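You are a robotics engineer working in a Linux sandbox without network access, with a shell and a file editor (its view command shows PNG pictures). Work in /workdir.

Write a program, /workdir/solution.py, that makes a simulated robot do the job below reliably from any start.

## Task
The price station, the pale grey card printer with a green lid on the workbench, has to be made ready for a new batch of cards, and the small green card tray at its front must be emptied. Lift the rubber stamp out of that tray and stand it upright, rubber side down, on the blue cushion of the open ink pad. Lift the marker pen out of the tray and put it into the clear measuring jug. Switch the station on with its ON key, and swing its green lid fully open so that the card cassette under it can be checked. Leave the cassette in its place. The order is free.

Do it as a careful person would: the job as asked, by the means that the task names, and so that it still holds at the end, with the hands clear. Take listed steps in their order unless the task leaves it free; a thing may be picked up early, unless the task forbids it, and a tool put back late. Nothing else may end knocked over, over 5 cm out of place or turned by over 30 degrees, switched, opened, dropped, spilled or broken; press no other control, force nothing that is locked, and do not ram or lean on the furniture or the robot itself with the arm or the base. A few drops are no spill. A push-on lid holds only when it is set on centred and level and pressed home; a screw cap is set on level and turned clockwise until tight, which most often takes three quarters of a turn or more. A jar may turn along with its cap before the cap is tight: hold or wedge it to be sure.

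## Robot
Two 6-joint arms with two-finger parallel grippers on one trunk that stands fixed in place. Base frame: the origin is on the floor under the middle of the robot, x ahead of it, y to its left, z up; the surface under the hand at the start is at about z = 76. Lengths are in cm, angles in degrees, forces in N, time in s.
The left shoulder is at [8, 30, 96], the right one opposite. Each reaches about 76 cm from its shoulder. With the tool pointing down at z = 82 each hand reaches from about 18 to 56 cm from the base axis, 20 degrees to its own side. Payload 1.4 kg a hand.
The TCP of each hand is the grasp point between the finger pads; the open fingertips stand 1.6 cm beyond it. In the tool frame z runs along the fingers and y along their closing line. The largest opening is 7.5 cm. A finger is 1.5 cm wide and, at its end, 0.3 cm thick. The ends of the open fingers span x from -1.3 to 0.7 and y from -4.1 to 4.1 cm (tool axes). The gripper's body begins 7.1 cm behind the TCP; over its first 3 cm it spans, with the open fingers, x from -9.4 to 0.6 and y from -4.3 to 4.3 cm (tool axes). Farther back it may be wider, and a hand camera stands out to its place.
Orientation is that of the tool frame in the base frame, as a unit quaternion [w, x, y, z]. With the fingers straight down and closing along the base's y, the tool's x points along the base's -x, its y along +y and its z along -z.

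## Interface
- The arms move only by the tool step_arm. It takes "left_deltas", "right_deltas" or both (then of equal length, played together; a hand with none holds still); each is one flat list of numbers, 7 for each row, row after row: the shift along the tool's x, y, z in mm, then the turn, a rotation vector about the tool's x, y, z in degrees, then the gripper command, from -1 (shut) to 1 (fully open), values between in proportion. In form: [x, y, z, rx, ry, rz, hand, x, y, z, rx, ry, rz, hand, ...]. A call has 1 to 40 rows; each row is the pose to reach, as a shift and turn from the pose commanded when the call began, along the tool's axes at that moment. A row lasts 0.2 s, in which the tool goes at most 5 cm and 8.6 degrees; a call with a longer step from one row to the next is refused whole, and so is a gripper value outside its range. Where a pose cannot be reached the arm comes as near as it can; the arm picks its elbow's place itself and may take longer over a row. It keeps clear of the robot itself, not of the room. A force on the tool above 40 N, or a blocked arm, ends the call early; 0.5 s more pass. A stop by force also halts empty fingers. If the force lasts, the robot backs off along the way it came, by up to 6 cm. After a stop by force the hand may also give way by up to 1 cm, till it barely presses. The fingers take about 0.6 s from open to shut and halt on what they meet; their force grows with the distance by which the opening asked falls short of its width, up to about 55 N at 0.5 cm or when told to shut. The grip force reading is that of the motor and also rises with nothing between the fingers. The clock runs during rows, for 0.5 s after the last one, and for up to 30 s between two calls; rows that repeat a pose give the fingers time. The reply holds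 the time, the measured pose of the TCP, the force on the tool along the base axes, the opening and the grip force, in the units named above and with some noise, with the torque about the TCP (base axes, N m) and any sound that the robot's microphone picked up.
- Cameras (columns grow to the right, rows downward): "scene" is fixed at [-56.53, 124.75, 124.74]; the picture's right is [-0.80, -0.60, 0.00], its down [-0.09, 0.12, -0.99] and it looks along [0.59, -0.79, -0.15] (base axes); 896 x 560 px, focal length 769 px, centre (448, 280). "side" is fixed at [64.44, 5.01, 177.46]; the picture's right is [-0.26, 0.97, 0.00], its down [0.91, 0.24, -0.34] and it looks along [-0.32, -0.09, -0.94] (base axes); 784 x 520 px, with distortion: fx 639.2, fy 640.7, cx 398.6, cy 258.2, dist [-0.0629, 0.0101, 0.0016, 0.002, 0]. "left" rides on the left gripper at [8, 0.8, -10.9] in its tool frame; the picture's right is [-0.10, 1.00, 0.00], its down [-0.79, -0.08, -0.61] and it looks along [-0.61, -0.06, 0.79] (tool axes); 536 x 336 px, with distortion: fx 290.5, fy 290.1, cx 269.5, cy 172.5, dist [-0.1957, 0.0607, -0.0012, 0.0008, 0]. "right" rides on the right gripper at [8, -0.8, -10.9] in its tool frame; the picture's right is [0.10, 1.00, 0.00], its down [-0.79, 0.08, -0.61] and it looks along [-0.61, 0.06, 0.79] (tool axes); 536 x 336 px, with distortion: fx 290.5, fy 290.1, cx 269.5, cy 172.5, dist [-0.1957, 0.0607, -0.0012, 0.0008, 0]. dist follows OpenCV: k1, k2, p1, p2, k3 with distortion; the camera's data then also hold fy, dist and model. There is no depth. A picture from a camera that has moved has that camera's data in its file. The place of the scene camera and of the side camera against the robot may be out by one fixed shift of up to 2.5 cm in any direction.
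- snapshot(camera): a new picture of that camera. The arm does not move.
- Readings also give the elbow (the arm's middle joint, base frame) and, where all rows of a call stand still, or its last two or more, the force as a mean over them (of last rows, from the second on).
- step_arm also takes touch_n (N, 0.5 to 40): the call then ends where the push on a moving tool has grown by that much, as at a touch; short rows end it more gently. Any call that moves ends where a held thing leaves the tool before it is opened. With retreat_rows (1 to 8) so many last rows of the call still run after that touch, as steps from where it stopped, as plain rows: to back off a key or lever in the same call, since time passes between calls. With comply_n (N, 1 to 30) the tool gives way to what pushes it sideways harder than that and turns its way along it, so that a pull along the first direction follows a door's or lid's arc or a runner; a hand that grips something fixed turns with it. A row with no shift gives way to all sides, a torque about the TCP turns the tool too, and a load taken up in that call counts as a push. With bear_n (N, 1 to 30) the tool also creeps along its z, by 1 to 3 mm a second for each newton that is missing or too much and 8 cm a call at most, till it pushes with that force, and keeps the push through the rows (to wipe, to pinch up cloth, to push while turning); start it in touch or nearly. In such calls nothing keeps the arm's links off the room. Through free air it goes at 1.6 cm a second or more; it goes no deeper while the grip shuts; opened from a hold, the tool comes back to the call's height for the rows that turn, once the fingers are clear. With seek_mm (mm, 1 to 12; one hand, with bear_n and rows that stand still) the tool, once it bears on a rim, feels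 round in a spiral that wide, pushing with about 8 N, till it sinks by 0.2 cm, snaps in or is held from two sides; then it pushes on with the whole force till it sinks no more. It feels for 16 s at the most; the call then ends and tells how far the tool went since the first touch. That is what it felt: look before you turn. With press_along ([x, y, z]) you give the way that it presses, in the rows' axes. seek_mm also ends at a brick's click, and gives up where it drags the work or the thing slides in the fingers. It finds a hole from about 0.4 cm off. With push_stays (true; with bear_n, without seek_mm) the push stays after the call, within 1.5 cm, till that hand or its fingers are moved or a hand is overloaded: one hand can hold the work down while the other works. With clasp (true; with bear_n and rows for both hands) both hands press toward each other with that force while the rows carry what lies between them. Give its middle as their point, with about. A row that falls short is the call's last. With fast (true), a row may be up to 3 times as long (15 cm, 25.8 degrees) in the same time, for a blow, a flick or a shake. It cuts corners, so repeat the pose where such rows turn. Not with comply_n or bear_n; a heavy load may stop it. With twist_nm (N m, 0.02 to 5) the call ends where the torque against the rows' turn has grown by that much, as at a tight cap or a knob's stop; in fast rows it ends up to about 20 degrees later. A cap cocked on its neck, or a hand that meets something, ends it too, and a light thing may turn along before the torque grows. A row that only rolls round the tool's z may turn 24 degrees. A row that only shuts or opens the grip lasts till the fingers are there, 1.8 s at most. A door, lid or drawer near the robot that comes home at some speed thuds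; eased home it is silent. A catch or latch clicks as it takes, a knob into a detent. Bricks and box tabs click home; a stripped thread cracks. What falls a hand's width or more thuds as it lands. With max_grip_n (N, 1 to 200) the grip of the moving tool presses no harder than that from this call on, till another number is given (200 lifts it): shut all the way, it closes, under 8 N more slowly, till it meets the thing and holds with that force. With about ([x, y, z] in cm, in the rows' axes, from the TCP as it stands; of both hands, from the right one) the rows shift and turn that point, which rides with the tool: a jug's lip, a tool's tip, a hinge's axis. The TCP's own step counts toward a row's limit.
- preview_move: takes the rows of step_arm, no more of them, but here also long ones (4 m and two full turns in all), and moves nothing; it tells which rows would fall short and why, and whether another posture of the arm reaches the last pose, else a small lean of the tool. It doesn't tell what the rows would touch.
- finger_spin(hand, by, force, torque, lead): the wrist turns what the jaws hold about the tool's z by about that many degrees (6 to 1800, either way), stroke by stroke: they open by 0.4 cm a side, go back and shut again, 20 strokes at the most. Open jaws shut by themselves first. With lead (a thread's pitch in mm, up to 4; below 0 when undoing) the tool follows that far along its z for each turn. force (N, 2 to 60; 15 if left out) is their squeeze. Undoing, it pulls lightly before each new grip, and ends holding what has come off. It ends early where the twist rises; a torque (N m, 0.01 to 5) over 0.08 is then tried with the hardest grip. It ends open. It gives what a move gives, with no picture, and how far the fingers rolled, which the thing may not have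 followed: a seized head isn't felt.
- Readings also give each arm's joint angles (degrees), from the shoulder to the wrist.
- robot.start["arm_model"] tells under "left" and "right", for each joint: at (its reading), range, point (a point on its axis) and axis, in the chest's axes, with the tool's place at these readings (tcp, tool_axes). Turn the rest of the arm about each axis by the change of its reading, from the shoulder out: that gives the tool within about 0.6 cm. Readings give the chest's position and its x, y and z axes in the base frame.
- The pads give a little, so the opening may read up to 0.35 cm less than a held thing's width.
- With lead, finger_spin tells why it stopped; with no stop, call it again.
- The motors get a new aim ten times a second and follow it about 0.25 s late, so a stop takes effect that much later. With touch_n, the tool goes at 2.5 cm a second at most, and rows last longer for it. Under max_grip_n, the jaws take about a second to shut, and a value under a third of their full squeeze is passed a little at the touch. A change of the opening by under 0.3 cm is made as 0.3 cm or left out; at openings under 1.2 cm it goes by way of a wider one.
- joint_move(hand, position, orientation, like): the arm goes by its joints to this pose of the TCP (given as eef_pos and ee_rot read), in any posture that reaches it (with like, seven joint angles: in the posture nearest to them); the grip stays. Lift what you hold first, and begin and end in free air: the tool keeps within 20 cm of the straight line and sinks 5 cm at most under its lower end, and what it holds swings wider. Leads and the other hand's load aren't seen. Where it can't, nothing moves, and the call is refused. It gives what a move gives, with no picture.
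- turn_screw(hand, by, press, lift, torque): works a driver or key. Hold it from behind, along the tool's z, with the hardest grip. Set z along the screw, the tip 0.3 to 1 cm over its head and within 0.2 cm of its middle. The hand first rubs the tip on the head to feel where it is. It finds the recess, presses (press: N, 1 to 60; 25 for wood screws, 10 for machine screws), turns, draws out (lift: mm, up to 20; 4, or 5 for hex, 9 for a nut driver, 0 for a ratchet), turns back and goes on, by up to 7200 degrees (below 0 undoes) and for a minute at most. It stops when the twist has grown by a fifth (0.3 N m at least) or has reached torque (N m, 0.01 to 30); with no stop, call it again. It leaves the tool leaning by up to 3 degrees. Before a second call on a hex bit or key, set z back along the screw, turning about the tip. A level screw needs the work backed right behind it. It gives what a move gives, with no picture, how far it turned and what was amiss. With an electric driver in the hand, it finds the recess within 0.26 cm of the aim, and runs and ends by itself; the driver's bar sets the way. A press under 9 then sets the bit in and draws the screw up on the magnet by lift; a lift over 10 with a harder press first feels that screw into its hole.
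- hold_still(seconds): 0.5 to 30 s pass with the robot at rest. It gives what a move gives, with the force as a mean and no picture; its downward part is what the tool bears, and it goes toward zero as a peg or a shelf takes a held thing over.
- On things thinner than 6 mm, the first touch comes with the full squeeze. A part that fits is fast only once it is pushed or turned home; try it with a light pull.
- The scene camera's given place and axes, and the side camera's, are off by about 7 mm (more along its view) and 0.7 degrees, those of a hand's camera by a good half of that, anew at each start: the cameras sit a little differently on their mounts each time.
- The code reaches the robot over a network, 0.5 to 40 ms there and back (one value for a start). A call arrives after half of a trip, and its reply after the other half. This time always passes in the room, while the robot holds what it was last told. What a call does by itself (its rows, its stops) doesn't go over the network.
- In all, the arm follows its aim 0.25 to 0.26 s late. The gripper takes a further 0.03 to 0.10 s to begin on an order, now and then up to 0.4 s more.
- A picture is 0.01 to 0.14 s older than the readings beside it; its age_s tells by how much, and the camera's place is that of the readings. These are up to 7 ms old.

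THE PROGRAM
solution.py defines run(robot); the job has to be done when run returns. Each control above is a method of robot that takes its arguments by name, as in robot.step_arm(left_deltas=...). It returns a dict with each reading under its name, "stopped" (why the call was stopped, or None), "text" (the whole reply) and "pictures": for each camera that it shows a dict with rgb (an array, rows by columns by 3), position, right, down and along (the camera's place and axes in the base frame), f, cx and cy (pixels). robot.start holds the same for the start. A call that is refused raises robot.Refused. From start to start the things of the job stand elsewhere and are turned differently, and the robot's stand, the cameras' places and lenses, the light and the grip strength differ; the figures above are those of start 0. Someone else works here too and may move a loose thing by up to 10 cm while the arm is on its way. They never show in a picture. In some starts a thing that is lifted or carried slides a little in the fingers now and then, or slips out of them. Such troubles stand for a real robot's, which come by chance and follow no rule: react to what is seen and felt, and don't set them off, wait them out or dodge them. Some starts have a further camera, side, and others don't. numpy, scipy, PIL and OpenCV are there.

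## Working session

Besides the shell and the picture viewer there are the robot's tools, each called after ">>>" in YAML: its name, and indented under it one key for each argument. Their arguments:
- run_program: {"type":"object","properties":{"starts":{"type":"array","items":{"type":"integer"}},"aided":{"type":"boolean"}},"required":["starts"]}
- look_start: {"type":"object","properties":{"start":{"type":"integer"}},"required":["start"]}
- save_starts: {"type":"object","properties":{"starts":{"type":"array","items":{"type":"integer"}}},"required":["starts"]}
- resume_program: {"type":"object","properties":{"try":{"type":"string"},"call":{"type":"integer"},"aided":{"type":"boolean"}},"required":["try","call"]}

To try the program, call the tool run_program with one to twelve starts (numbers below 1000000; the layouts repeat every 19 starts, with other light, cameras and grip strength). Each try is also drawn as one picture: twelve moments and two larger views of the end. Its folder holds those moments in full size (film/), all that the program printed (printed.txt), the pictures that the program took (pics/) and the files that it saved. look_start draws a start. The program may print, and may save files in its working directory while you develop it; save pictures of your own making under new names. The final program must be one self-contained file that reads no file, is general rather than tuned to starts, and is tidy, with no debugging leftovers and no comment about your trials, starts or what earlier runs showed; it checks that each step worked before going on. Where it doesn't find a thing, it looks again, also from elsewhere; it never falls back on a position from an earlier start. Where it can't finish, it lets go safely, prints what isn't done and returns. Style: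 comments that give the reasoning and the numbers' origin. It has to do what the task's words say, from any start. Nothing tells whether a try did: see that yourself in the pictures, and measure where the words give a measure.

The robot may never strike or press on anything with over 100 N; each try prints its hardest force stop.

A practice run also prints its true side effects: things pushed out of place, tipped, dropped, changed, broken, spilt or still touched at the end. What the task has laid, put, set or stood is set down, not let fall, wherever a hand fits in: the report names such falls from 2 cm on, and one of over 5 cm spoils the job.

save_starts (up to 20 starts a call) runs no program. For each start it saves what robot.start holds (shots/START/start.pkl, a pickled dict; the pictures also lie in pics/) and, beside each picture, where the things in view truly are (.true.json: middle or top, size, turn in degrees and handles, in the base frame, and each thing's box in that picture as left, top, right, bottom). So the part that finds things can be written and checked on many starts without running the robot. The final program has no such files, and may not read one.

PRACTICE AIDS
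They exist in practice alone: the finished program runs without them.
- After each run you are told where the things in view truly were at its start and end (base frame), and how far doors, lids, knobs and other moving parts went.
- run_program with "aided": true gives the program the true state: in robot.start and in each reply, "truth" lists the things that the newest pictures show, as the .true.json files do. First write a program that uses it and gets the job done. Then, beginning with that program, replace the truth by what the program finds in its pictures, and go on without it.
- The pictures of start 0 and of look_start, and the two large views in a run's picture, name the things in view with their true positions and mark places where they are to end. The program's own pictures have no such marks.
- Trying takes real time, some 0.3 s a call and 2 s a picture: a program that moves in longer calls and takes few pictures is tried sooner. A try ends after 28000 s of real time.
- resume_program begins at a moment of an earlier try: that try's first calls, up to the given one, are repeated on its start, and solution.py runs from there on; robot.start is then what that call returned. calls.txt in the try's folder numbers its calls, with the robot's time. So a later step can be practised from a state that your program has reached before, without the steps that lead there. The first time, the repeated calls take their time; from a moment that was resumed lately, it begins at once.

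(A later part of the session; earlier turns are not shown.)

```bash
cd /workdir; cat src/10_geom.py src/20_vision.py
```

```text
"""Make the price station ready: stamp onto the ink pad, pen into the jug, ON key, lid open.

Lengths are in cm, angles in degrees, forces in N.  Everything is found with the hand cameras by
fitting a thing's known outline to a picture.  The same fits calibrate the robot at the start: the
fingers show how each camera sits on its mount, and the station shows each arm's joint errors.
"""
import contextlib
import copy
import itertools
from collections import namedtuple

import cv2
import numpy as np
from scipy.optimize import least_squares
from scipy.spatial.transform import Rotation

# --------------------------------------------------------------------------------------------------
# Geometry
# --------------------------------------------------------------------------------------------------
X, Y, Z = np.eye(3)
TABLE = 76.0  # height of the workbench, from the robot's description


def rot(axis, degrees):
    """Matrix of a turn about a unit axis."""
    x, y, z = axis
    cross = np.array([[0, -z, y], [z, 0, -x], [-y, x, 0]])
    angle = np.radians(degrees)
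    return np.eye(3) + np.sin(angle) * cross + (1 - np.cos(angle)) * cross @ cross


def turn(vector):
    """Matrix of a rotation vector given in degrees."""
    return cv2.Rodrigues(np.radians(np.asarray(vector, float)))[0]


def turn_of(matrix):
    """Rotation vector, in degrees, of a matrix."""
    return Rotation.from_matrix(matrix).as_rotvec(degrees=True)


def upright(matrix):
    """The true rotation nearest to axes that were given with rounded figures."""
    return Rotation.from_matrix(matrix).as_matrix()


def norm(vector):
    return np.linalg.norm(vector, axis=-1)


def bearing(vector):
    """Direction of a vector seen from above."""
    return np.degrees(np.arctan2(vector[1], vector[0]))


def pointing(tilt, yaw=0.0, roll=0.0):
    """Tool axes: fingers down, rolled, then tilted up by `tilt` toward the direction `yaw`."""
    return rot(Z, yaw) @ rot(Y, -tilt) @ rot(Z, roll) @ np.diag([-1.0, 1.0, -1.0])


class Pose:
    """A place p and axes R.  `pose @ other` chains two poses, `pose(points)` carries points."""

    def __init__(self, p=(0, 0, 0), R=np.eye(3)):
        self.p, self.R = np.array(p, float), np.array(R, float)

    @staticmethod
    def level(x, y, z, yaw):
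        return Pose((x, y, z), rot(Z, yaw))

    @staticmethod
    def pinned(point, place, R):
        """The pose with axes R that brings its own `point` to `place`."""
        return Pose(place - R @ np.asarray(point, float), R)

    def __matmul__(self, other):
        return Pose(self(other.p), self.R @ other.R)

    def __call__(self, points):
        return np.asarray(points, float) @ self.R.T + self.p

    @property
    def inverse(self):
        return Pose(-self.p @ self.R, self.R.T)

    @property
    def yaw(self):
        return bearing(self.R[:, 0])

    def moved(self, shift, rotation=(0, 0, 0)):
        """Shifted, and turned about its own origin, along the outer frame's axes."""
        return Pose(self.p + shift, turn(rotation) @ self.R)

    def gap_to(self, other):
        """Shift and rotation vector, in the outer frame, that lead to another pose."""
        return other.p - self.p, turn_of(other.R @ self.R.T)

    def toward(self, other, share):
        shift, rotation = self.gap_to(other)
        return self.moved(share * shift, share * rotation)


def lean(pose):
    """How far a pose's z axis is from upright."""
    return np.degrees(np.arccos(np.clip(pose.R[2, 2], -1, 1)))


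def box(x0, x1, y0, y1, z0, z1):
    """Corners of a box."""
    return np.array(list(itertools.product((x0, x1), (y0, y1), (z0, z1))), float)


def lathe(*profile, at=(0, 0, 0), along=Z, sides=24):
    """Points of a round body, from (distance along its axis, radius) pairs."""
    first = X if along[2] else Y
    angles = np.linspace(0, 2 * np.pi, sides, endpoint=False)[:, None]
    circle = np.cos(angles) * first + np.sin(angles) * np.cross(along, first)
    return np.vstack([at + height * along + radius * circle for height, radius in profile])




# --------------------------------------------------------------------------------------------------
# Seeing: outlines of known shapes are fitted to the edges in a picture
# --------------------------------------------------------------------------------------------------
# A shade weighs the relative changes of red, green and blue.  A step in it across an outline then
# does not depend on the exposure or on the colour cast.
DARK = (-0.3, -0.5, -0.2)
WHITE = (0.0, 0.0, 1.0)  # wood, green plastic and red all reflect little blue
RED = (1.0, -1.0, 0.0)
WARM = (1.0, 0.0, -1.0)
COOL = (-1.0, 0.0, 1.0)
GREEN = (-0.7, 1.0, -0.3)
BLUE = (-0.5, 0.0, 1.0)  # sets blue off from black as well as from wood

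# A thing is a list of convex parts, each with the shade in which it exceeds its surroundings and
# the least step in that shade that counts as its edge.
Part = namedtuple("Part", "points shade step")
Outline = namedtuple("Outline", "points tangents weights steps")
Fit = namedtuple("Fit", "pose share length")  # how much of the visible outline was found, and how many cm
SPACING = 0.3  # between the points of an outline


class View:
    """A picture with the pose of its camera (x to the right, y down, z along the view)."""

    def __init__(self, picture, camera, bench=1.0):
        self.camera = camera
        self.focal = np.array([picture["f"], picture.get("fy", picture["f"])])
        self.centre = np.array([picture["cx"], picture["cy"]])
        self.dist = np.array(picture.get("dist", [0.0] * 5), float)
        rgb = cv2.GaussianBlur(picture["rgb"].astype(np.float32), (0, 0), 0.7)
        # The added tenth of the mean keeps the grain of black areas from turning into colour.
        self.rgb = ((rgb + 0.1 * rgb.mean() + 1) / bench).astype(np.float32)
        self.clear = np.ones(rgb.shape[:2], np.uint8)

    def project(self, points):
        """Pixels of points, by OpenCV's lens model, which only holds near the picture."""
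        local = self.camera.inverse(points)
        x, y = np.moveaxis(np.clip(local[..., :2] / np.maximum(local[..., 2:], 1), -1.5, 1.5), -1, 0)
        k1, k2, p1, p2, k3 = self.dist
        r = x * x + y * y
        gain = 1 + r * (k1 + r * (k2 + r * k3))
        bent = (x * gain + 2 * p1 * x * y + p2 * (r + 2 * x * x), y * gain + p1 * (r + 2 * y * y) + 2 * p2 * x * y)
        return np.stack(bent, -1) * self.focal + self.centre

    def onto(self, pixel, height):
        """Where a pixel's ray meets a level plane, or None if it does not point down to it."""
        flat = cv2.undistortPoints(((pixel - self.centre) / self.focal)[None, None], np.eye(3), self.dist)
        ray = self.camera.R @ np.append(flat, 1)
        return self.camera.p + ray * (height - self.camera.p[2]) / ray[2] if ray[2] < -0.2 else None

    def hide(self, points, margin=4):
        """Leave out what lies behind a convex body, and `margin` pixels round it."""
        hull = cv2.convexHull(self.project(points).round().astype(np.int32))
        cv2.fillConvexPoly(self.clear, hull, 0)
        cv2.polylines(self.clear, [hull], True, 0, 2 * margin)

    def only(self, mask):
        """A copy that leaves out all but the inside of a mask."""
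        other = copy.copy(self)
        other.clear = self.clear & cv2.erode(mask.astype(np.uint8), np.ones((5, 5)))
        return other

    def shows(self, points):
        u, v = np.moveaxis(self.project(points).round().astype(int), -1, 0)
        rows, columns = self.clear.shape
        inside = (u > 2) & (u < columns - 3) & (v > 2) & (v < rows - 3) & (self.camera.inverse(points)[..., 2] > 3)
        return inside & (self.clear[v.clip(0, rows - 1), u.clip(0, columns - 1)] > 0)

    def colours(self, pixels):
        """Colours at a two-dimensional array of pixels."""
        return cv2.remap(self.rgb, pixels.astype(np.float32), None, cv2.INTER_LINEAR, borderMode=cv2.BORDER_REPLICATE)

    def blobs(self, test):
        """Middles of the largest patches whose log colours pass test(red, green, blue)."""
        mask = cv2.morphologyEx(test(*cv2.split(np.log(self.rgb))) * self.clear, cv2.MORPH_OPEN, np.ones((2, 2)))
        mask = cv2.morphologyEx(mask, cv2.MORPH_CLOSE, np.ones((5, 5)))
        _, _, stats, middles = cv2.connectedComponentsWithStats(mask)
        areas = stats[1:, cv2.CC_STAT_AREA]
        return [middles[1 + i] for i in np.argsort(-areas)[:12] if areas[i] >= 30]

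    def outline(self, parts, pose, spacing=SPACING):
        """Points every `spacing` cm along the parts' outlines, less those that another part covers."""
        def flat(points):
            local = self.camera.inverse(pose(points))
            return local[:, :2] / np.maximum(local[:, 2:], 1)

        rings = [part.points[cv2.convexHull(flat(part.points).astype(np.float32), returnPoints=False).ravel()]
                 for part in parts]
        polygons = [flat(ring) for ring in rings]
        ranges = [norm(pose(part.points.mean(0)) - self.camera.p) for part in parts]
        pieces = []
        for i, (part, ring) in enumerate(zip(parts, rings)):
            sides = np.roll(ring, -1, 0) - ring
            lengths = norm(sides) + 1e-9
            ends = np.cumsum(lengths)
            along = np.arange(spacing / 2, ends[-1], spacing)
            side = np.searchsorted(ends, along)
            tangents = sides[side] / lengths[side, None]
            points = ring[side] + tangents * (along - ends[side] + lengths[side])[:, None]
            spots, keep = flat(points), np.ones(len(points), bool)
            for j, polygon in enumerate(polygons):
                if j != i and (ranges[j] < ranges[i] or parts[j].shade == part.shade):
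                    way, to_spot = np.roll(polygon, -1, 0) - polygon, spots[:, None] - polygon
                    keep &= (way[:, 0] * to_spot[..., 1] - way[:, 1] * to_spot[..., 0]).min(1) < 0
            count = keep.sum()
            pieces.append((points[keep], tangents[keep], np.tile(part.shade, (count, 1)), np.full(count, part.step)))
        return Outline(*map(np.concatenate, zip(*pieces)))

    def inward(self, outline, pose):
        """The outline's pixels, and unit vectors from them into the part."""
        pixels = self.project(pose(outline.points))
        way = self.project(pose(outline.points + 0.01 * outline.tangents)) - pixels
        return pixels, way[:, ::-1] * (-1, 1) / (norm(way)[:, None] + 1e-9)

    def edges(self, parts, pose, reach):
        """The best edge within `reach` pixels across each visible outline point.

        Gives the points, the edges' pixels, the normals and whether an edge was there at all.
        """
        outline = self.outline(parts, pose)
        outline = Outline(*(field[self.shows(pose(outline.points))] for field in outline))
        pixels, normals = self.inward(outline, pose)
        if not len(pixels):
            return outline.points, pixels, normals, np.zeros(0, bool)
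        offsets = np.arange(-reach - 2, reach + 2.1, 0.5)
        line = pixels[:, None] + offsets[:, None] * normals[:, None]
        beside = normals[:, None, ::-1] * (1, -1)
        colours = sum(self.colours(line + k * beside) for k in (-1, 0, 1)) / 3
        profile = np.einsum("nkc,nc->nk", colours, outline.weights / colours.mean(1))
        rise = profile[:, 6:] - profile[:, :-6]  # over 3 pixels, about the width of the blur
        before, here, after = rise[:, :-2], rise[:, 1:-1], rise[:, 2:]
        offsets = offsets[4:-4]
        peak = (here >= before) & (here > after) & (here > outline.steps[:, None])
        best = (peak * here * np.exp(-0.5 * (offsets / reach) ** 2)).argmax(1)
        pick = np.arange(len(best)), best
        fine = 0.25 * (before - after)[pick] / np.minimum((before - 2 * here + after)[pick], -1e-6)
        return outline.points, pixels + (offsets[best] + fine.clip(-0.5, 0.5))[:, None] * normals, normals, peak[pick]

    def contrast(self, parts, pose, shifts, depth):
        """For each shift of a thing: how well the shades `depth` cm inside and outside of it agree."""
        outline = self.outline(parts, pose, spacing=0.7)
        points = pose(outline.points) + shifts[:, None]
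        across = self.inward(outline, pose)[1] * depth * self.focal[0] / norm(pose.p - self.camera.p)
        pixels, shown = self.project(points), self.shows(points)
        ratios = self.colours(pixels + across) / self.colours(pixels - across)
        rise = np.einsum("snc,nc->sn", np.log(ratios), outline.weights)
        return ((rise / (2 * outline.steps)).clip(-1, 1) * shown).mean(1)


def fit(views, parts, guess, slack, reach=10, pivot=None):
    """Pull a thing's outline onto the edges of some pictures, searching ever less far.

    `slack` is how far the guess may be off: cm along x, y, z and degrees about them.  These are the
    axes of `pivot`, or else the base's axes at the thing's origin.
    """
    def placed(change):
        return pivot @ Pose(change[:3], turn(change[3:])) @ pivot.inverse @ guess

    def misses(change):
        pose = placed(change)
        return np.concatenate([((view.project(pose(points)) - pixels) * normals).sum(1)[there]
                               for view, (points, pixels, normals, there) in zip(views, edges)])

    pivot = pivot or Pose(guess.p)
    change, stiffness = np.zeros(6), np.diag(1 / np.square(slack))
    for reach in np.geomspace(reach, 2, 9).round():
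        edges = [view.edges(parts, placed(change), reach) for view in views]
        miss, width = misses(change), max(0.6, reach / 4)
        slopes = np.stack([(misses(change + 0.01 * unit) - miss) / 0.01 for unit in np.eye(6)], 1)
        step = np.zeros(6)
        for _ in range(6):  # Cauchy weights, so that other things' edges do not pull
            weighted = slopes.T / (width ** 2 + (miss + slopes @ step) ** 2) / 4
            step = -np.linalg.solve(weighted @ slopes + stiffness, weighted @ miss + stiffness @ change)
        change = change + step
    hits = (abs(misses(change)) < 1.2).sum()
    return Fit(placed(change), hits / max(sum(len(points) for points, *_ in edges), 1), SPACING * hits)


def best(fits):
    return max(fits, key=lambda seen: seen.share ** 2 * seen.length)


def search(view, parts, guesses, slack, spread=0.7, depth=0.5):
    """Fit the most promising of many guesses, each tried up to `spread` cm to all sides."""
    line = np.arange(-spread, spread + 0.01, 1.4 * depth)
    shifts = np.array(list(itertools.product(line, line, [0])))
    ranked = []
    for guess in guesses:
        scores = view.contrast(parts, guess, shifts, depth)
        ranked.append((scores.max(), guess.moved(shifts[scores.argmax()])))
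    ranked.sort(key=lambda entry: -entry[0])
    return [fit([view], parts, guess, slack) for _, guess in ranked[:6]]
```

```bash
cd /workdir; cat src/25_shapes.py src/30_arm.py
```

```text
# --------------------------------------------------------------------------------------------------
# Shapes, as measured on the things themselves
# --------------------------------------------------------------------------------------------------
TIPS = (0.07, 0, 1.6)  # the middle of the shut fingers' end, in the tool's frame


def finger(side, opening):
    """A finger's corners in the tool's frame, as four cross-sections from tip to root; side is +1 or -1."""
    sections = [(1.6, -0.5, 0.28), (-1.09, -2.54, 0.76), (-3.5, -4.37, 1.76), (-5.5, -5.9, 2.6)]  # z, back, thickness
    corners = np.array([[(back, 0, z), (0.65, 0, z), (0.65, thickness, z)] for z, back, thickness in sections])
    return (corners + Y * opening / 2) * (1, side, 1)


def fingertip(tilt):
    """The lowest corner of the fingertips of a hand tilted by so much."""
    return np.array([0.65 if tilt >= 0 else -0.5, 0, 1.6])


def hand_points(opening):
    """Points on the hand's surface, in the tool's frame: fingers, body, camera and wrist."""
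    fingers = [np.linspace(near, far, 3, endpoint=False).reshape(-1, 3)
               for side in (1, -1) for near, far in itertools.pairwise(finger(side, opening)[:, ::2])]
    body = list(itertools.product((-9.4, -4.4, 0.6), (-5.5, -2, 2, 5.5), (-7.1,)))
    camera = box(6.6, 10.4, -2.3, 2.3, -13.3, -9.7)
    wrist = lathe((-12, 4), (-18, 4), (-24, 4), at=(-4.4, 0, 0), sides=6)
    return np.vstack([*fingers, body, camera, [(3.5, 0, -12)], wrist])


# The station's origin is on the bench under the middle between its keys; x runs to its back.
STATION = [
    Part(box(-1.75, 1.2, 0.15, 4.27, 12.68, 12.68), DARK, 0.1),  # green ON label
    Part(box(-1.75, 1.2, -4.27, -0.15, 12.68, 12.68), DARK, 0.1),  # red PRINT label
    Part(lathe((12.65, 1.3), at=(0, 6, 0)), DARK, 0.1),  # ON key
    Part(lathe((12.65, 1.3), at=(0, -6, 0)), DARK, 0.1),  # PRINT key
    Part(box(-9.54, -2.2, -6.13, 6.13, 2.08, 3.07), DARK, 0.1),  # tray
    Part(box(2.88, 11.5, -6.9, 6.9, 13.45, 13.85), DARK, 0.1),  # lid
    Part(box(12.53, 12.53, -7.12, 7.12, 14.27, 17.96), DARK, 0.1),  # display
]
FRONT = STATION[:5]  # what looks the same when the lid is up
DECK = Pose(12.6 * Z)
ON_LABEL, ON_KEY = (-0.3, 2.2, 12.68), np.array([0, 6, 12.65])
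TRAY, TRAY_FLOOR = (-7, 0, 4), 2.4
SCREEN = np.stack(np.meshgrid(12.53, np.linspace(-6, 6, 80), np.linspace(14.7, 17.5, 20)), -1)[:, 0]
LID = [Part(box(2.76, 11.85, -7, 7, 13.6, 13.62), GREEN, 0.1)]  # its inside, which shows when it is up
HINGE, LID_STOP = np.array([11.6, 0, 13.7]), 92
LID_INSIDE = (4.7, 0, 13.35)  # where the lid is pushed: 1.8 cm behind its edge, so that the fingers cannot slip over it


def lid(angle):
    """The pose of the lid in the station's frame."""
    return Pose.pinned(HINGE, HINGE, rot(Y, angle))


class Thing:
    """A loose thing: how it looks, how it may rest, and how much room it takes."""
    name = ""
    parts = []
    rests = []  # poses in which it can lie on a plane at height 0
    spot = (0, 0, 0)  # the point behind the middle of its coloured patch
    turns = ()  # the turns about the vertical that are worth trying
    twins = [Pose()]  # the turns after which it looks the same
    slack = (1, 1, 0.3, 1, 1, 8)
    spread = 0.7  # how far a guess may be from the thing
    share, length = 0.65, 14  # a sighting needs this share of the visible outline, and so many cm of it
    distance = 26  # from which a camera sees it well

    @property
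    def points(self):
        return np.vstack([part.points for part in self.parts])

    @property
    def corners(self):
        """A few points that span it, for the question of where it has room."""
        low, high = self.points.min(0), self.points.max(0)
        return np.array(list(itertools.product(*np.linspace(low, high, 3).T)))

    def guesses(self, view, ground, fallen):
        """Poses at the view's patches of the thing's colour; ground(place) is the height that bears it there."""
        for pixel, rest, height in itertools.product(view.blobs(self.colour), self.rests, (0, Pad.top, TRAY_FLOOR)):
            place = view.onto(pixel, TABLE + height + rest(self.spot)[2])
            if place is not None and (ground(place) == height or fallen and ground(place) is not None):
                yield from (Pose.pinned(self.spot, place, rot(Z, yaw) @ rest.R) for yaw in self.turns)

    def plain(self, pose):
        """The usual one among the poses that look alike."""
        return pose

    def telling(self, view):
        """The part of a view in which the thing's outline can be told."""
        return view

    def believes(self, seen, view):
        """Far off, an outline is so few pixels that other things fit it too."""
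        near = norm(seen.pose.p - view.camera.p) < 2 * self.distance
        return near and seen.share >= self.share and seen.length >= self.length


class Pen(Thing):
    """Its origin is its middle; x runs to its cap."""
    name = "marker pen"
    radius, end = 0.85, 6.75
    width, opening = 2 * radius, 4.5
    parts = [Part(lathe((2.0, 0.92), (end, 0.75), along=X), RED, 0.25),  # cap
             Part(lathe((-6.0, 0.84), (1.85, 0.84), along=X), WHITE, 0.1),  # barrel
             Part(lathe((-end, 0.81), (-6.0, 0.81), along=X), RED, 0.25)]  # end plug
    rests, spot, turns = [Pose(radius * Z)], (4.3, 0, 0), range(0, 360, 6)

    @staticmethod
    def colour(red, green, blue):
        return (red - green > 0.55) & (blue - green > -0.1)

    def plain(self, pose):
        """Rolled so that its y is level."""
        return Pose(pose.p, rot(Z, pose.yaw) @ rot(Y, -np.degrees(np.arcsin(pose.R[2, 0]))))

    def obstacles(self, pose):
        return [block(pose, -self.end, self.end, -1, 1, -1, 1)]

    def grips(self, pose):
        """Across the barrel, with the lower corner of the fingertips 0.7 cm under its axis.

        Only a hand that holds one end, and leans toward the other, can stand it on the jug's floor.
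        """
        stances = [(5.0, -33, 0), (5.0, -26, 0.1), (-3.0, 20, 0.05), (-3.0, 35, 0.1), (0, 15, 0), (0, 0, 0), (3.0, 10, 0.1)]
        return [(Pose.pinned(fingertip(tilt), (facing * along, 0, -0.7), pointing(tilt, 90 - 90 * facing)), cost)
                for facing in (1, -1) for along, tilt, cost in stances]


class Stamp(Thing):
    """Its origin is the middle of its rubber; x runs along its block and z up its handle."""
    name = "rubber stamp"
    knob = 6.22
    width, opening = 3.1, 6.5
    parts = [Part(np.vstack([box(-3.15, 3.15, -1.15, 1.15, 0.45, 1.65), box(-2.85, 2.85, -1.45, 1.45, 0.45, 1.65)]), WARM, 0.08),
             Part(lathe((1.65, 1.1), (3.5, 0.62)), WARM, 0.08),  # the neck, which narrows and widens again
             Part(lathe((3.5, 0.62), (5.6, 1.38)), WARM, 0.08),
             Part(lathe(*zip(knob + 1.53 * np.sin(np.linspace(-1.5, 1.5, 13)), 1.55 * np.cos(np.linspace(-1.5, 1.5, 13)))), WARM, 0.08)]
    rests = [Pose(), Pose(1.5 * Z, rot(X, 90)), Pose(3.4 * Z, rot(Y, 108))]  # upright, on a side, on an end and the knob
    spot, turns = (0, 0, 3.3), range(0, 360, 15)
    twins = [Pose(), Pose(R=rot(Z, 180))]

    @staticmethod
    def colour(red, green, blue):
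        return (red - blue > 0.2) & (red - green < 0.45) & (red - green > 0.06) & (red - blue < 0.9)

    def obstacles(self, pose):
        return [block(pose, -3.2, 3.2, -1.6, 1.6, 0, 2), block(pose, -1.5, 1.5, -1.5, 1.5, 0, 7.8)]

    def grips(self, pose):
        """By the knob: from any side if it stands, and across the handle, clear of the bench, if it lies."""
        if lean(pose) < 45:
            return [(Pose.pinned((-0.5, 0, 0.1), self.knob * Z, pointing(tilt, yaw)), abs(tilt - 22) / 200)
                    for tilt in (8, 20, 32, 44) for yaw in range(0, 360, 12)]
        knob, handle = pose(self.knob * Z), bearing(pose.R[:, 2])
        return [(pose.inverse @ Pose.pinned(fingertip(tilt), knob - 1.2 * Z, pointing(tilt, handle + way + askew)), abs(askew) / 200)
                for tilt in (-32, -20, 0, 20, 35, 44) for way in (0, 180) for askew in (-30, -15, 0, 15, 30)]


class Pad(Thing):
    """Its origin is the middle of its cushion's top; x runs along the cushion."""
    name = "ink pad"
    top = 1.4
    parts = [Part(box(-4.95, 4.95, -3.08, 3.08, 0, 0), BLUE, 0.3)]
    rests, turns = [Pose(top * Z)], range(0, 180, 10)
    slack = (1, 1, 0.2, 0.5, 0.5, 8)

    @staticmethod
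    def colour(red, green, blue):
        return (blue - red > 0.7) & (blue - green > 0.4)

    def guesses(self, view, ground, fallen):
        return super().guesses(view, lambda place: None if ground(place) is None else 0, fallen)

    def obstacles(self, pose):
        return [block(pose, -5.6, 5.6, -3.7, 3.7, -self.top, 0.2)]

    @staticmethod
    def has(stamp):
        """Whether a stamp, posed in the pad's frame, stands with all its rubber on the cushion."""
        return lean(stamp) < 10 and (abs(stamp(box(-2.9, 2.9, -1.3, 1.3, 0, 0))[:, :2]) < (4.95, 3.08)).all()


class Jug(Thing):
    """Its origin is on the bench under its axis.  Its wall is milky, so paler than the wood behind."""
    name = "measuring jug"
    height, floor = 14.5, 0.7
    parts = [Part(lathe((0, 5.0), (height, 6.0), sides=36), COOL, 0.04)]
    slack = (1.5, 1.5, 0.1, 0.3, 0.3, 0.1)
    share, length, spread = 0.55, 20, 3.5
    spot, distance = (0, 0, 5), 34

    def telling(self, view):
        """Only wood shows it: leave out what is far from the wood's colour or brightness."""
        red, green, blue = cv2.split(cv2.blur(np.log(view.rgb), (3, 3)))
        plain = (blue - red > -0.2) & (blue - red < 0.45) & (abs(red + blue - 2 * green) < 0.2)
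        light = green - np.median(green[(abs(blue - red) < 0.1) & (view.clear > 0)])
        return view.only(plain & (abs(light) < 0.5))

    def guesses(self, view, ground, fallen):
        """It has no colour of its own, so every place within reach is tried."""
        places = [np.array([x, y, TABLE]) for x in range(24, 81, 7) for y in range(-25, 60, 7)]
        return [Pose(place) for place in places if view.shows(place + Z) and ground(place) is not None]

    def obstacles(self, pose):
        return [tube(pose.p, 5.2, 6.3, TABLE + self.height)]

    def handle(self, pose):
        """The clear handle cannot be seen well, so this is the whole ring that it may be in."""
        return tube(pose.p, 6, 10.2, TABLE + self.height - 1)

    def pens(self, pose):
        """Poses in which a pen leans on the wall, whose inside is 4.8 cm from the axis there, less its radius."""
        return [Pose.pinned(-upper * Pen.end * X, pose(rot(Z, heading) @ (-back, 0, self.floor + 0.4)),
                            rot(Z, heading) @ rot(Y, np.degrees(np.arcsin((back + 4.8) / (2 * Pen.end))) - 90) @ rot(Z, 90 - 90 * upper))
                for heading in range(0, 360, 15) for back in (0, 2, 4) for upper in (1, -1)]

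    def has(self, pen):
        """Whether a pen, posed in the jug's frame, is inside; one lying on the bench is less steep."""
        return norm(pen.p[:2]) < 4.5 and pen.p[2] < 9 and abs(pen.R[2, 0]) > 0.5


PEN, STAMP, PAD, JUG = Pen(), Stamp(), Pad(), Jug()


# --------------------------------------------------------------------------------------------------
# An arm: kinematics, calibration, motion and its camera
# --------------------------------------------------------------------------------------------------
FULL_OPENING = 7.5
JOINTS = [0, 1, 3, 4, 5, 6]  # the third of the seven listed joints does not exist on this arm
STIFFNESS = np.array([8000, 8000, 8000, 1000, 1000, 1000])  # N cm per radian: the force read against the joints' lag
Load = namedtuple("Load", "thing grip home")  # what a hand holds, the tool's pose in its frame, and where it lay


class Mishap(Exception):
    """Something is not as it was last seen, so the step has to look again and start over."""


class Chain:
    """An arm's kinematics from the robot's own model, for many postures at once."""

    def __init__(self, start, hand):
        model = start["arm_model"][hand]
        chest = Pose(start["chest position"], upright(np.transpose(start["chest axes"])))
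        self.rest = np.array(model["at"])[JOINTS]
        self.low, self.high = np.array(model["range"])[JOINTS].T
        self.points = chest(model["point"])[JOINTS]
        axes = (np.array(model["axis"]) @ chest.R.T)[JOINTS]
        self.axes = axes / norm(axes)[:, None]
        self.tool = chest @ Pose(model["tcp"], upright(np.transpose(model["tool_axes"])))

    def forward(self, angles):
        """For rows of joint angles: the tool's places and axes, and the joints' points and axes."""
        R, p, points, axes = np.tile(np.eye(3), (len(angles), 1, 1)), np.zeros((len(angles), 3)), [], []
        for point, axis, angle in zip(self.points, self.axes, (angles - self.rest).T):
            points.append(R @ point + p)
            axes.append(R @ axis)
            R = R @ rot(axis, angle[:, None, None])
            p = points[-1] - R @ point
        return R @ self.tool.p + p, R @ self.tool.R, np.stack(points, 1), np.stack(axes, 1)

    def poses(self, angles):
        return [Pose(p, R) for p, R in zip(*self.forward(np.atleast_2d(angles))[:2])]

    def skeletons(self, angles):
        """For rows of joint angles: points along the middle of the arm, from the elbow to the fingers and the camera."""
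        p, R, joints, _ = self.forward(np.atleast_2d(angles))
        hand = np.array([(-4.4, 0, -16), (-4.4, 3, -8), (-4.4, -3, -8), (-1.5, 0, -3), (2.5, 0, -12), (8.5, 0, -11.5)])
        return np.hstack([np.linspace(joints[:, 2], joints[:, 3], 5, axis=1), joints[:, 4:5], p[:, None] + hand @ R.transpose(0, 2, 1)])

    def solve(self, poses):
        """Joint angles for tool poses, and the degrees that they keep from the nearest limit.

        A pose out of reach gets a negative figure that grows with the miss.
        """
        places, axes = np.array([pose.p for pose in poses]), np.array([pose.R for pose in poses])
        angles = np.tile(self.rest, (len(poses), 1))
        angles[:, 0] += self.axes[0, 2] * (bearing((places - self.points[0]).T) - bearing(self.tool.p - self.points[0]))
        for _ in range(16):  # damped least squares; a radian counts as the hand's length, 20 cm
            p, R, points, ways = self.forward(angles)
            miss = np.hstack([places - p, 20 * np.radians(turn_of(axes @ R.transpose(0, 2, 1)))])
            slopes = np.concatenate([np.cross(ways, p[:, None] - points), 20 * ways], 2)
            step = np.degrees(np.linalg.solve(slopes @ slopes.transpose(0, 2, 1) + np.eye(6), slopes @ miss[..., None]))
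            step = step[..., 0] / np.maximum(1, abs(step).max(1) / 30)
            angles = (angles + step).clip(self.low, self.high)
        room = np.minimum(angles - self.low, self.high - angles)
        room[:, 2] -= 10  # a nearly straight elbow has little reach left to correct with
        return angles, np.where(norm(miss) < 0.05, room.min(1), -10 - norm(miss))


class Arm:
    """Poses here are true ones: the joints' readings plus the errors found by calibration."""

    def __init__(self, robot, hand):
        self.robot, self.hand = robot, hand
        self.chain = Chain(robot.start, hand)
        self.errors = np.zeros(6)  # true joint angles less their readings
        self.mount_error = np.zeros(3)  # true place of the camera less its given one, in the tool's frame
        self.bench = 1.0  # colour of the bench in this camera
        self.grip = 1.0  # the last gripper command
        self.load = None
        self.note(robot.start)
        self.aim = self.angles

    def note(self, reply):
        self.reply = reply
        quaternion = np.roll(reply[f"{self.hand}_ee_rot"], -1)
        self.read = Pose(reply[f"{self.hand}_eef_pos"], Rotation.from_quat(quaternion).as_matrix())
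        self.readings = np.array(reply[f"{self.hand}_joint angles"])[JOINTS]
        self.opening = reply[f"{self.hand}_gripper_width"]

    @property
    def angles(self):
        return self.readings + self.errors

    @property
    def pose(self):
        # The joint readings are rounded more coarsely than the pose, so they only give the correction.
        read, true = self.chain.poses([self.readings, self.angles])
        return self.read @ read.inverse @ true

    def sweep(self, postures, pace, origin):
        """Rows that lead by the joints through some postures, at most `pace` cm or twice as many degrees each."""
        rows = [origin]
        for posture in postures:
            p, R = self.chain.forward(np.linspace(rows[-1], posture, 11))[:2]
            longest = max(norm(np.diff(p, axis=0)).max(), norm(turn_of(R[1:] @ R[:-1].transpose(0, 2, 1))).max() / 2)
            rows += list(np.linspace(rows[-1], posture, int(10 * longest / pace) + 2)[1:])
        return rows

    def follow(self, postures, pace=1.0, onward=False, **options):
        """Run through postures, given as true joint angles.

        The steps are reckoned from where the tool is, and the robot adds them to where it was told
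        to be.  So the lead that the soft joints need against sag and friction is carried along.
        With `onward` they are reckoned from the last call's end, which gives up a lead put on by it.
        """
        rows = self.sweep([*postures, postures[-1]], pace, self.aim if onward else self.angles)
        self.aim, poses = rows[-1], self.chain.poses(rows - self.errors)
        for first in range(0, len(poses) - 1, 40):  # a call takes 40 rows
            steps = [poses[first].inverse @ pose for pose in poses[first + 1:first + 41]]
            deltas = [float(value) for step in steps for value in (*10 * step.p, *turn_of(step.R), self.grip)]
            self.note(self.robot.step_arm(**{f"{self.hand}_deltas": deltas}, **options))
            if self.reply["stopped"]:
                raise Mishap(f"the {self.hand} arm was stopped: {self.reply['stopped']}")
            if "out of reach" in self.reply["text"]:
                break  # the call ended short, so the next one's steps would start from the wrong pose

    def slide(self, goal, pace=1.0):
        """Move the tool along a straight line."""
        here = self.pose
        shift, rotation = here.gap_to(goal)
        count = int(max(norm(shift), norm(rotation) / 2) / pace) + 1
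        self.follow(self.chain.solve([here.toward(goal, (i + 1) / count) for i in range(count)])[0], 1.5 * pace)

    def settle(self, goal, within=0.15, at_worst=1.0):
        """Slide to a pose and take up what friction leaves of the way, with 3 cm of lead (6 N) at most."""
        lead = 0
        for _ in range(5):
            self.slide(goal)
            shift, rotation = self.pose.gap_to(goal)
            lead += norm(shift)
            if lead > 3 or (norm(shift) < within and norm(rotation) < 10 * within):
                break
        if norm(shift) > at_worst:
            raise Mishap(f"the {self.hand} hand stays {norm(shift):.1f} cm short of its aim")

    def strained(self, force):
        """The posture to ask for so that the tool, held where it is, pushes with a force."""
        p, _, points, axes = self.chain.forward(self.angles[None])
        return self.angles + np.degrees(np.cross(axes[0], p - points[0]) @ force / STIFFNESS)

    def set_opening(self, opening, force=25):
        self.grip = 2 * opening / FULL_OPENING - 1
        self.follow([self.angles], max_grip_n=force)

    def holds(self, width):
        """Whether something of this width is between the fingers; the pads give by 0.35 cm."""
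        return -0.7 < self.opening - width < 0.5

    @property
    def emptied(self):
        """Whether the fingers have shut on nothing: the thinnest part of a load is 1.2 cm thick."""
        return self.opening < 0.6

    def wait(self):
        """The arm and the fingers creep on a little after a move."""
        self.note(self.robot.hold_still(seconds=0.5))

    @property
    def points(self):
        """Points on the hand and on its load, in the tool's frame."""
        held = [self.load.grip.inverse(self.load.thing.corners)] if self.load else []
        return np.vstack([hand_points(self.opening), *held])

    def view_of(self, picture, tips=0):
        """A picture as a view with the gripper left out, but for so many sections of the fingertips."""
        given = Pose(picture["position"], upright(np.transpose([picture[k] for k in ("right", "down", "along")])))
        view = View(picture, self.pose @ Pose(self.mount_error) @ self.read.inverse @ given, self.bench)
        for side in (1, -1):
            for section in range(tips, 3):
                view.hide(self.pose(finger(side, self.opening)[section:section + 2].reshape(-1, 3)))
        view.hide(self.pose(box(-9.4, 0.6, -6.5, 6.5, -6.1, -6.1)))  # the rail that the fingers run on
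        return view

    def picture(self):
        self.wait()
        return self.robot.snapshot(camera=self.hand)["pictures"][self.hand]

    def view(self):
        return self.view_of(self.picture())

    def calibrate_camera(self, pictures):
        """Find the camera's place from its view of the open fingers, and the bench's colour.

        The fingers are dark and keep their place in the picture, so the brightest of several
        pictures shows them against a light ground all round.  The last picture is the present one.
        """
        view = self.view_of({**pictures[-1], "rgb": np.max([picture["rgb"] for picture in pictures], 0)}, tips=2)
        fingers = [Part(finger(side, self.opening)[section:section + 2].reshape(-1, 3), DARK, 0.1)
                   for side in (1, -1) for section in (0, 1)]
        seen = fit([view], fingers, self.pose, slack=(0.5, 0.5, 0.5, 0.01, 0.01, 0.01), reach=16)
        self.mount_error = -self.pose.inverse(seen.pose.p)
        # The top third of the picture is what lies under the hand: mostly bare bench.
        ground = self.view_of(pictures[-1]).rgb[:110, 150:-150].reshape(-1, 3)
        self.bench = np.median(ground[ground.sum(1) > np.median(ground.sum(1))], 0)
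        return seen
```

```bash
cd /workdir; cat src/40_world.py
```

```text
# --------------------------------------------------------------------------------------------------
# The bench: what stands where, and how a hand gets about without touching it
# --------------------------------------------------------------------------------------------------
class Unfinished(Exception):
    """A step cannot be completed; the text says why."""


class Stuck(Mishap):
    """The robot would not take an arm as far as asked."""


def block(pose, x0, x1, y0, y1, z0, z1):
    """An obstacle, as the function that gives points' distances from it."""
    middle, half = np.array([x0 + x1, y0 + y1, z0 + z1]) / 2, np.array([x1 - x0, y1 - y0, z1 - z0]) / 2

    def distance(points):
        beyond = abs(pose.inverse(points) - middle) - half
        return norm(beyond.clip(0)) + beyond.max(-1).clip(max=0)
    return distance


def tube(centre, inner, outer, top):
    """An upright tube that ends at the height `top`."""
    def distance(points):
        beside = abs(norm(points[..., :2] - centre[:2]) - (inner + outer) / 2) - (outer - inner) / 2
        above = points[..., 2] - top
        return np.hypot(beside.clip(0), above.clip(0)) + np.maximum(beside, above).clip(max=0)
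    return distance


class Bench:
    """The things' last seen poses, and the two arms that move among them."""

    def __init__(self, robot):
        self.left, self.right = self.arms = Arm(robot, "left"), Arm(robot, "right")
        self.station = None
        self.lid_angle = 0
        self.where = {}

    def other(self, arm):
        return self.left if arm is self.right else self.right

    def ground(self, place):
        """The height above the bench of what a thing at this place rests on; None where nothing can be."""
        x, y, _ = self.station.inverse(place)
        reached = min(norm((place - arm.chain.points[0])[:2]) for arm in self.arms) < 76
        if not reached or place[0] < 14 or (x > -2 and abs(y) < 9):
            return None
        if -9.6 < x < -2 and abs(y) < 6.2:
            return TRAY_FLOOR
        on_pad = PAD in self.where and (abs(self.where[PAD].inverse(place)[:2]) < (5.5, 3.6)).all()
        return PAD.top if on_pad else 0

    def obstacles(self, but=()):
        """Everything that stands still, `but` for the things that the hand is to touch."""
        found = [block(Pose(), -12, 15, -47, 47, 80, 87.5), tube(np.zeros(3), -9, 9, 200)]  # the robot's plate and post
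        found += [tube(arm.chain.points[0], -5, 5, 100) for arm in self.arms]
        if self.station is None:
            return found + [block(Pose(), 15, 100, -60, 60, 0, TABLE + 19)]  # as tall as the station, anywhere
        # The tray counts as lower than it is, since fingertips have to go into it.
        found += [block(self.station, -9.6, 0, -6.2, 6.2, 0, 1.9), block(self.station, -2.4, 18, -9.2, 9.2, 0, 12.8),
                  block(self.station, 1.2, 18, -9.2, 9.2, 0, 14.7), block(self.station, 12, 18, -9.2, 9.2, 0, 18.6),
                  block(self.station @ lid(self.lid_angle), 1.2, 11.6, -7, 7, 13.4, 14.7)]
        for thing, pose in self.where.items():
            if thing not in but:
                found += thing.obstacles(pose)
        return found

    def clearance(self, tools, points, obstacles, floor=TABLE):
        """For each tool pose, how near the hand's points come to an obstacle or to the height `floor`."""
        placed = np.array([tool(points) for tool in tools], np.float32)
        return np.min([(placed[..., 2] - floor).min(1), *(distance(placed).min(1) for distance in obstacles)], 0)

    def elbow_room(self, arm, postures):
        """For each posture, the distance to the other arm beyond the 12 cm at which the robot halts both."""
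        other = self.other(arm)
        return norm(arm.chain.skeletons(postures)[:, :, None] - other.chain.skeletons(other.angles)).min((1, 2)) - 12

    def way(self, arm, goal):
        """The lowest of a few ways to a pose that keeps 3 cm from everything, as postures."""
        here = arm.pose
        start, end = arm.angles, arm.chain.solve([goal])[0][0]
        ways = [[end]]
        for height in (5, 10, 16):
            over_start, over_end = arm.chain.solve([here.moved(height * Z), goal.moved(height * Z)])[0]
            ways += [[over_start, end], [over_end, end], [over_start, over_end, end]]
        # Leaning back from the shoulder lifts the hand and draws it in; turning there alone gets it past the other arm.
        ways += [[start - back, end - back, end] for back in np.outer((15, 30), (0, 1, 0, 0, 0, 0))]
        ways += [[np.append(end[0], start[1:]), end], [np.append(start[0], end[1:]), end]]
        points, obstacles = arm.points, self.obstacles()

        def shortfall(way):
            postures = arm.sweep(way, 1.5, start)
            room = self.clearance(arm.chain.poses(postures), points, obstacles, TABLE + 0.5)
            ramp = 0.3 * np.arange(len(room))  # the ends may lie nearer than that, so the need grows from them
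            return sum(max(0, (np.minimum(np.minimum(gap[0] + ramp, gap[-1] + ramp[::-1]) - 0.3, 3) - gap).max())
                       for gap in (room, self.elbow_room(arm, postures)))

        return min(ways, key=shortfall)

    def travel(self, arm, goal):
        """Take the hand to a pose.  A joint's limit may cut a move short, so it is taken up again."""
        for _ in range(3):
            way = self.way(arm, goal)
            arm.follow(way, pace=2.0 if arm.load else 3.0)
            if norm(arm.pose.p - arm.chain.poses(way[-1])[0].p) < 3.5:
                return
        raise Stuck(f"the {arm.hand} arm does not get where it should")

    def view(self, arm):
        """A view from an arm's camera, less what the other hand and the hands' loads hide."""
        view = arm.view()
        view.hide(self.other(arm).pose(hand_points(self.other(arm).opening)))
        for holder in self.arms:
            for part in holder.load.thing.parts if holder.load else ():
                view.hide((holder.pose @ holder.load.grip.inverse)(part.points), margin=8)
        return view

    def look(self, arm, target, distance=30, tilt=15, swing=0):
        """Point an arm's camera at a place, as near to the wished stance as it can, and take a view.

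        `swing` turns the line of sight about the place, from the one that starts at the arm's base.
        The place is put 24 degrees off the fingers' direction, in the picture's unhidden upper half.
        """
        heading = bearing(target - arm.chain.points[0]) + swing
        changes = np.array(list(itertools.product((0, 5, 10, 16, 24), range(-20, 31, 10), range(-45, 46, 15))))
        tools = [Pose.pinned((8, 0, -10.9) + (distance + farther) * rot(Y, -24) @ Z, target, pointing(tilt + up, heading + round_))
                 for farther, up, round_ in changes]
        postures, joint_room = arm.chain.solve(tools)
        room = np.minimum(self.clearance(tools, arm.points, self.obstacles(), TABLE + 1), self.elbow_room(arm, postures))
        ease = np.minimum(np.minimum(joint_room / 8, room / 3), 1)
        with contextlib.suppress(Stuck):  # a view from nearly there may do as well
            self.travel(arm, tools[np.argmax(ease - norm(changes / (100, 200, 300)))])
        return self.view(arm)

    # ---------------------------------------------------------------------------------- calibration
    def sight_station(self, arm, view):
        """The station's pose in a view, allowing for an arm that still points some degrees wrong."""
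        guesses, tool = [] if self.station is None else [self.station], arm.pose.p
        for pixel in view.blobs(lambda red, green, blue: (green - red > 0.4) & (green > blue)):
            label = view.onto(pixel, TABLE + ON_LABEL[2])
            if label is None:
                continue
            for error in itertools.product((-4, 0, 4), (-4, 0, 4), (0,)):
                place = view.onto(pixel, (tool + turn(error) @ (label - tool))[2])
                guesses += [Pose.pinned(ON_LABEL, place, turn(error) @ rot(Z, yaw)) for yaw in range(-45, 46, 5)]
        parts, length = (FRONT, 40) if self.lid_angle else (STATION, 70)  # half of the whole outline
        fits = [seen for seen in search(view, parts, guesses, (2, 2, 2, 5, 5, 8)) if seen.share > 0.65 and seen.length > length]
        return max(fits, key=lambda seen: seen.share).pose if fits else None

    def adjust(self, sightings):
        """Find the joint errors under which all sightings show one level station in one place."""
        def misses(unknown):
            station = Pose.level(*unknown[12:])
            terms = [unknown[:12] / np.tile((1, 3, 3, 3, 1, 3), 2), [(unknown[14] - TABLE) / 0.3]]
            for arm, readings, seen in sightings:
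                read, true = arm.chain.poses([readings, readings + unknown[:12].reshape(2, 6)[self.arms.index(arm)]])
                shift, rotation = (true @ seen @ DECK).gap_to(station @ DECK)  # the fits are surest about the deck
                terms += [shift / 0.15, rotation / 0.4, (true.p - read.p) / 1.2]  # the fingertips are off by mm only
            return np.concatenate(terms)

        arm, readings, seen = sightings[0]
        first = arm.chain.poses(readings)[0] @ seen
        solution = least_squares(misses, [*np.zeros(12), *first.p, first.yaw]).x
        self.left.errors, self.right.errors = solution[:12].reshape(2, 6)
        self.station = Pose.level(*solution[12:])

    def calibrate(self):
        """Calibrate both cameras and both arms, and find the station on the way."""
        pictures = {arm: [arm.reply["pictures"][arm.hand]] for arm in self.arms}
        for arm in self.arms:
            # Straight up first: the fingers begin low, perhaps even within the jug.
            arm.slide(Pose((*arm.pose.p[:2], TABLE + 24), arm.pose.R), pace=2)
            pictures[arm].append(arm.picture())
        sightings = []
        for arm in (self.right, self.left):
            inward = -np.sign(arm.chain.points[0][1])
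            self.travel(arm, Pose((32, -14 * inward, TABLE + 25), pointing(3, 55 * inward)))  # over the bench
            arm.calibrate_camera([*pictures[arm], arm.picture()])
            count, places = 0, itertools.cycle([(55, -12), (55, 12), (55, -35), (55, 35)])
            for stance in [(36, 20, 0), (32, 20, -30 * inward), (26, 35, -15 * inward), (38, 10, 15 * inward),
                           (30, 25, 0), (34, 30, -20 * inward), (32, 15, -10 * inward)]:
                target = np.array([*next(places), TABLE + 8]) if self.station is None else self.station((-3, 0, 8))
                seen = self.sight_station(arm, self.look(arm, target, *stance))
                if seen is not None:
                    sightings.append((arm, arm.readings, arm.pose.inverse @ seen))
                    self.adjust(sightings)
                    count += 1
                if count == 3:
                    break
            if not count:
                raise Unfinished(f"the {arm.hand} hand's camera did not find the price station")
            self.park(arm)

    def park(self, arm):
        """Swing an arm out to its own side, high over the bench and out of the other's way."""
        shoulder = arm.chain.points[0]
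        outward = 55 * np.sign(shoulder[1])
        parked = Pose((*(shoulder + 30 * rot(Z, outward) @ X)[:2], TABLE + 27), pointing(25, outward))
        if norm(arm.pose.p - parked.p) > 5:
            self.travel(arm, parked)
```

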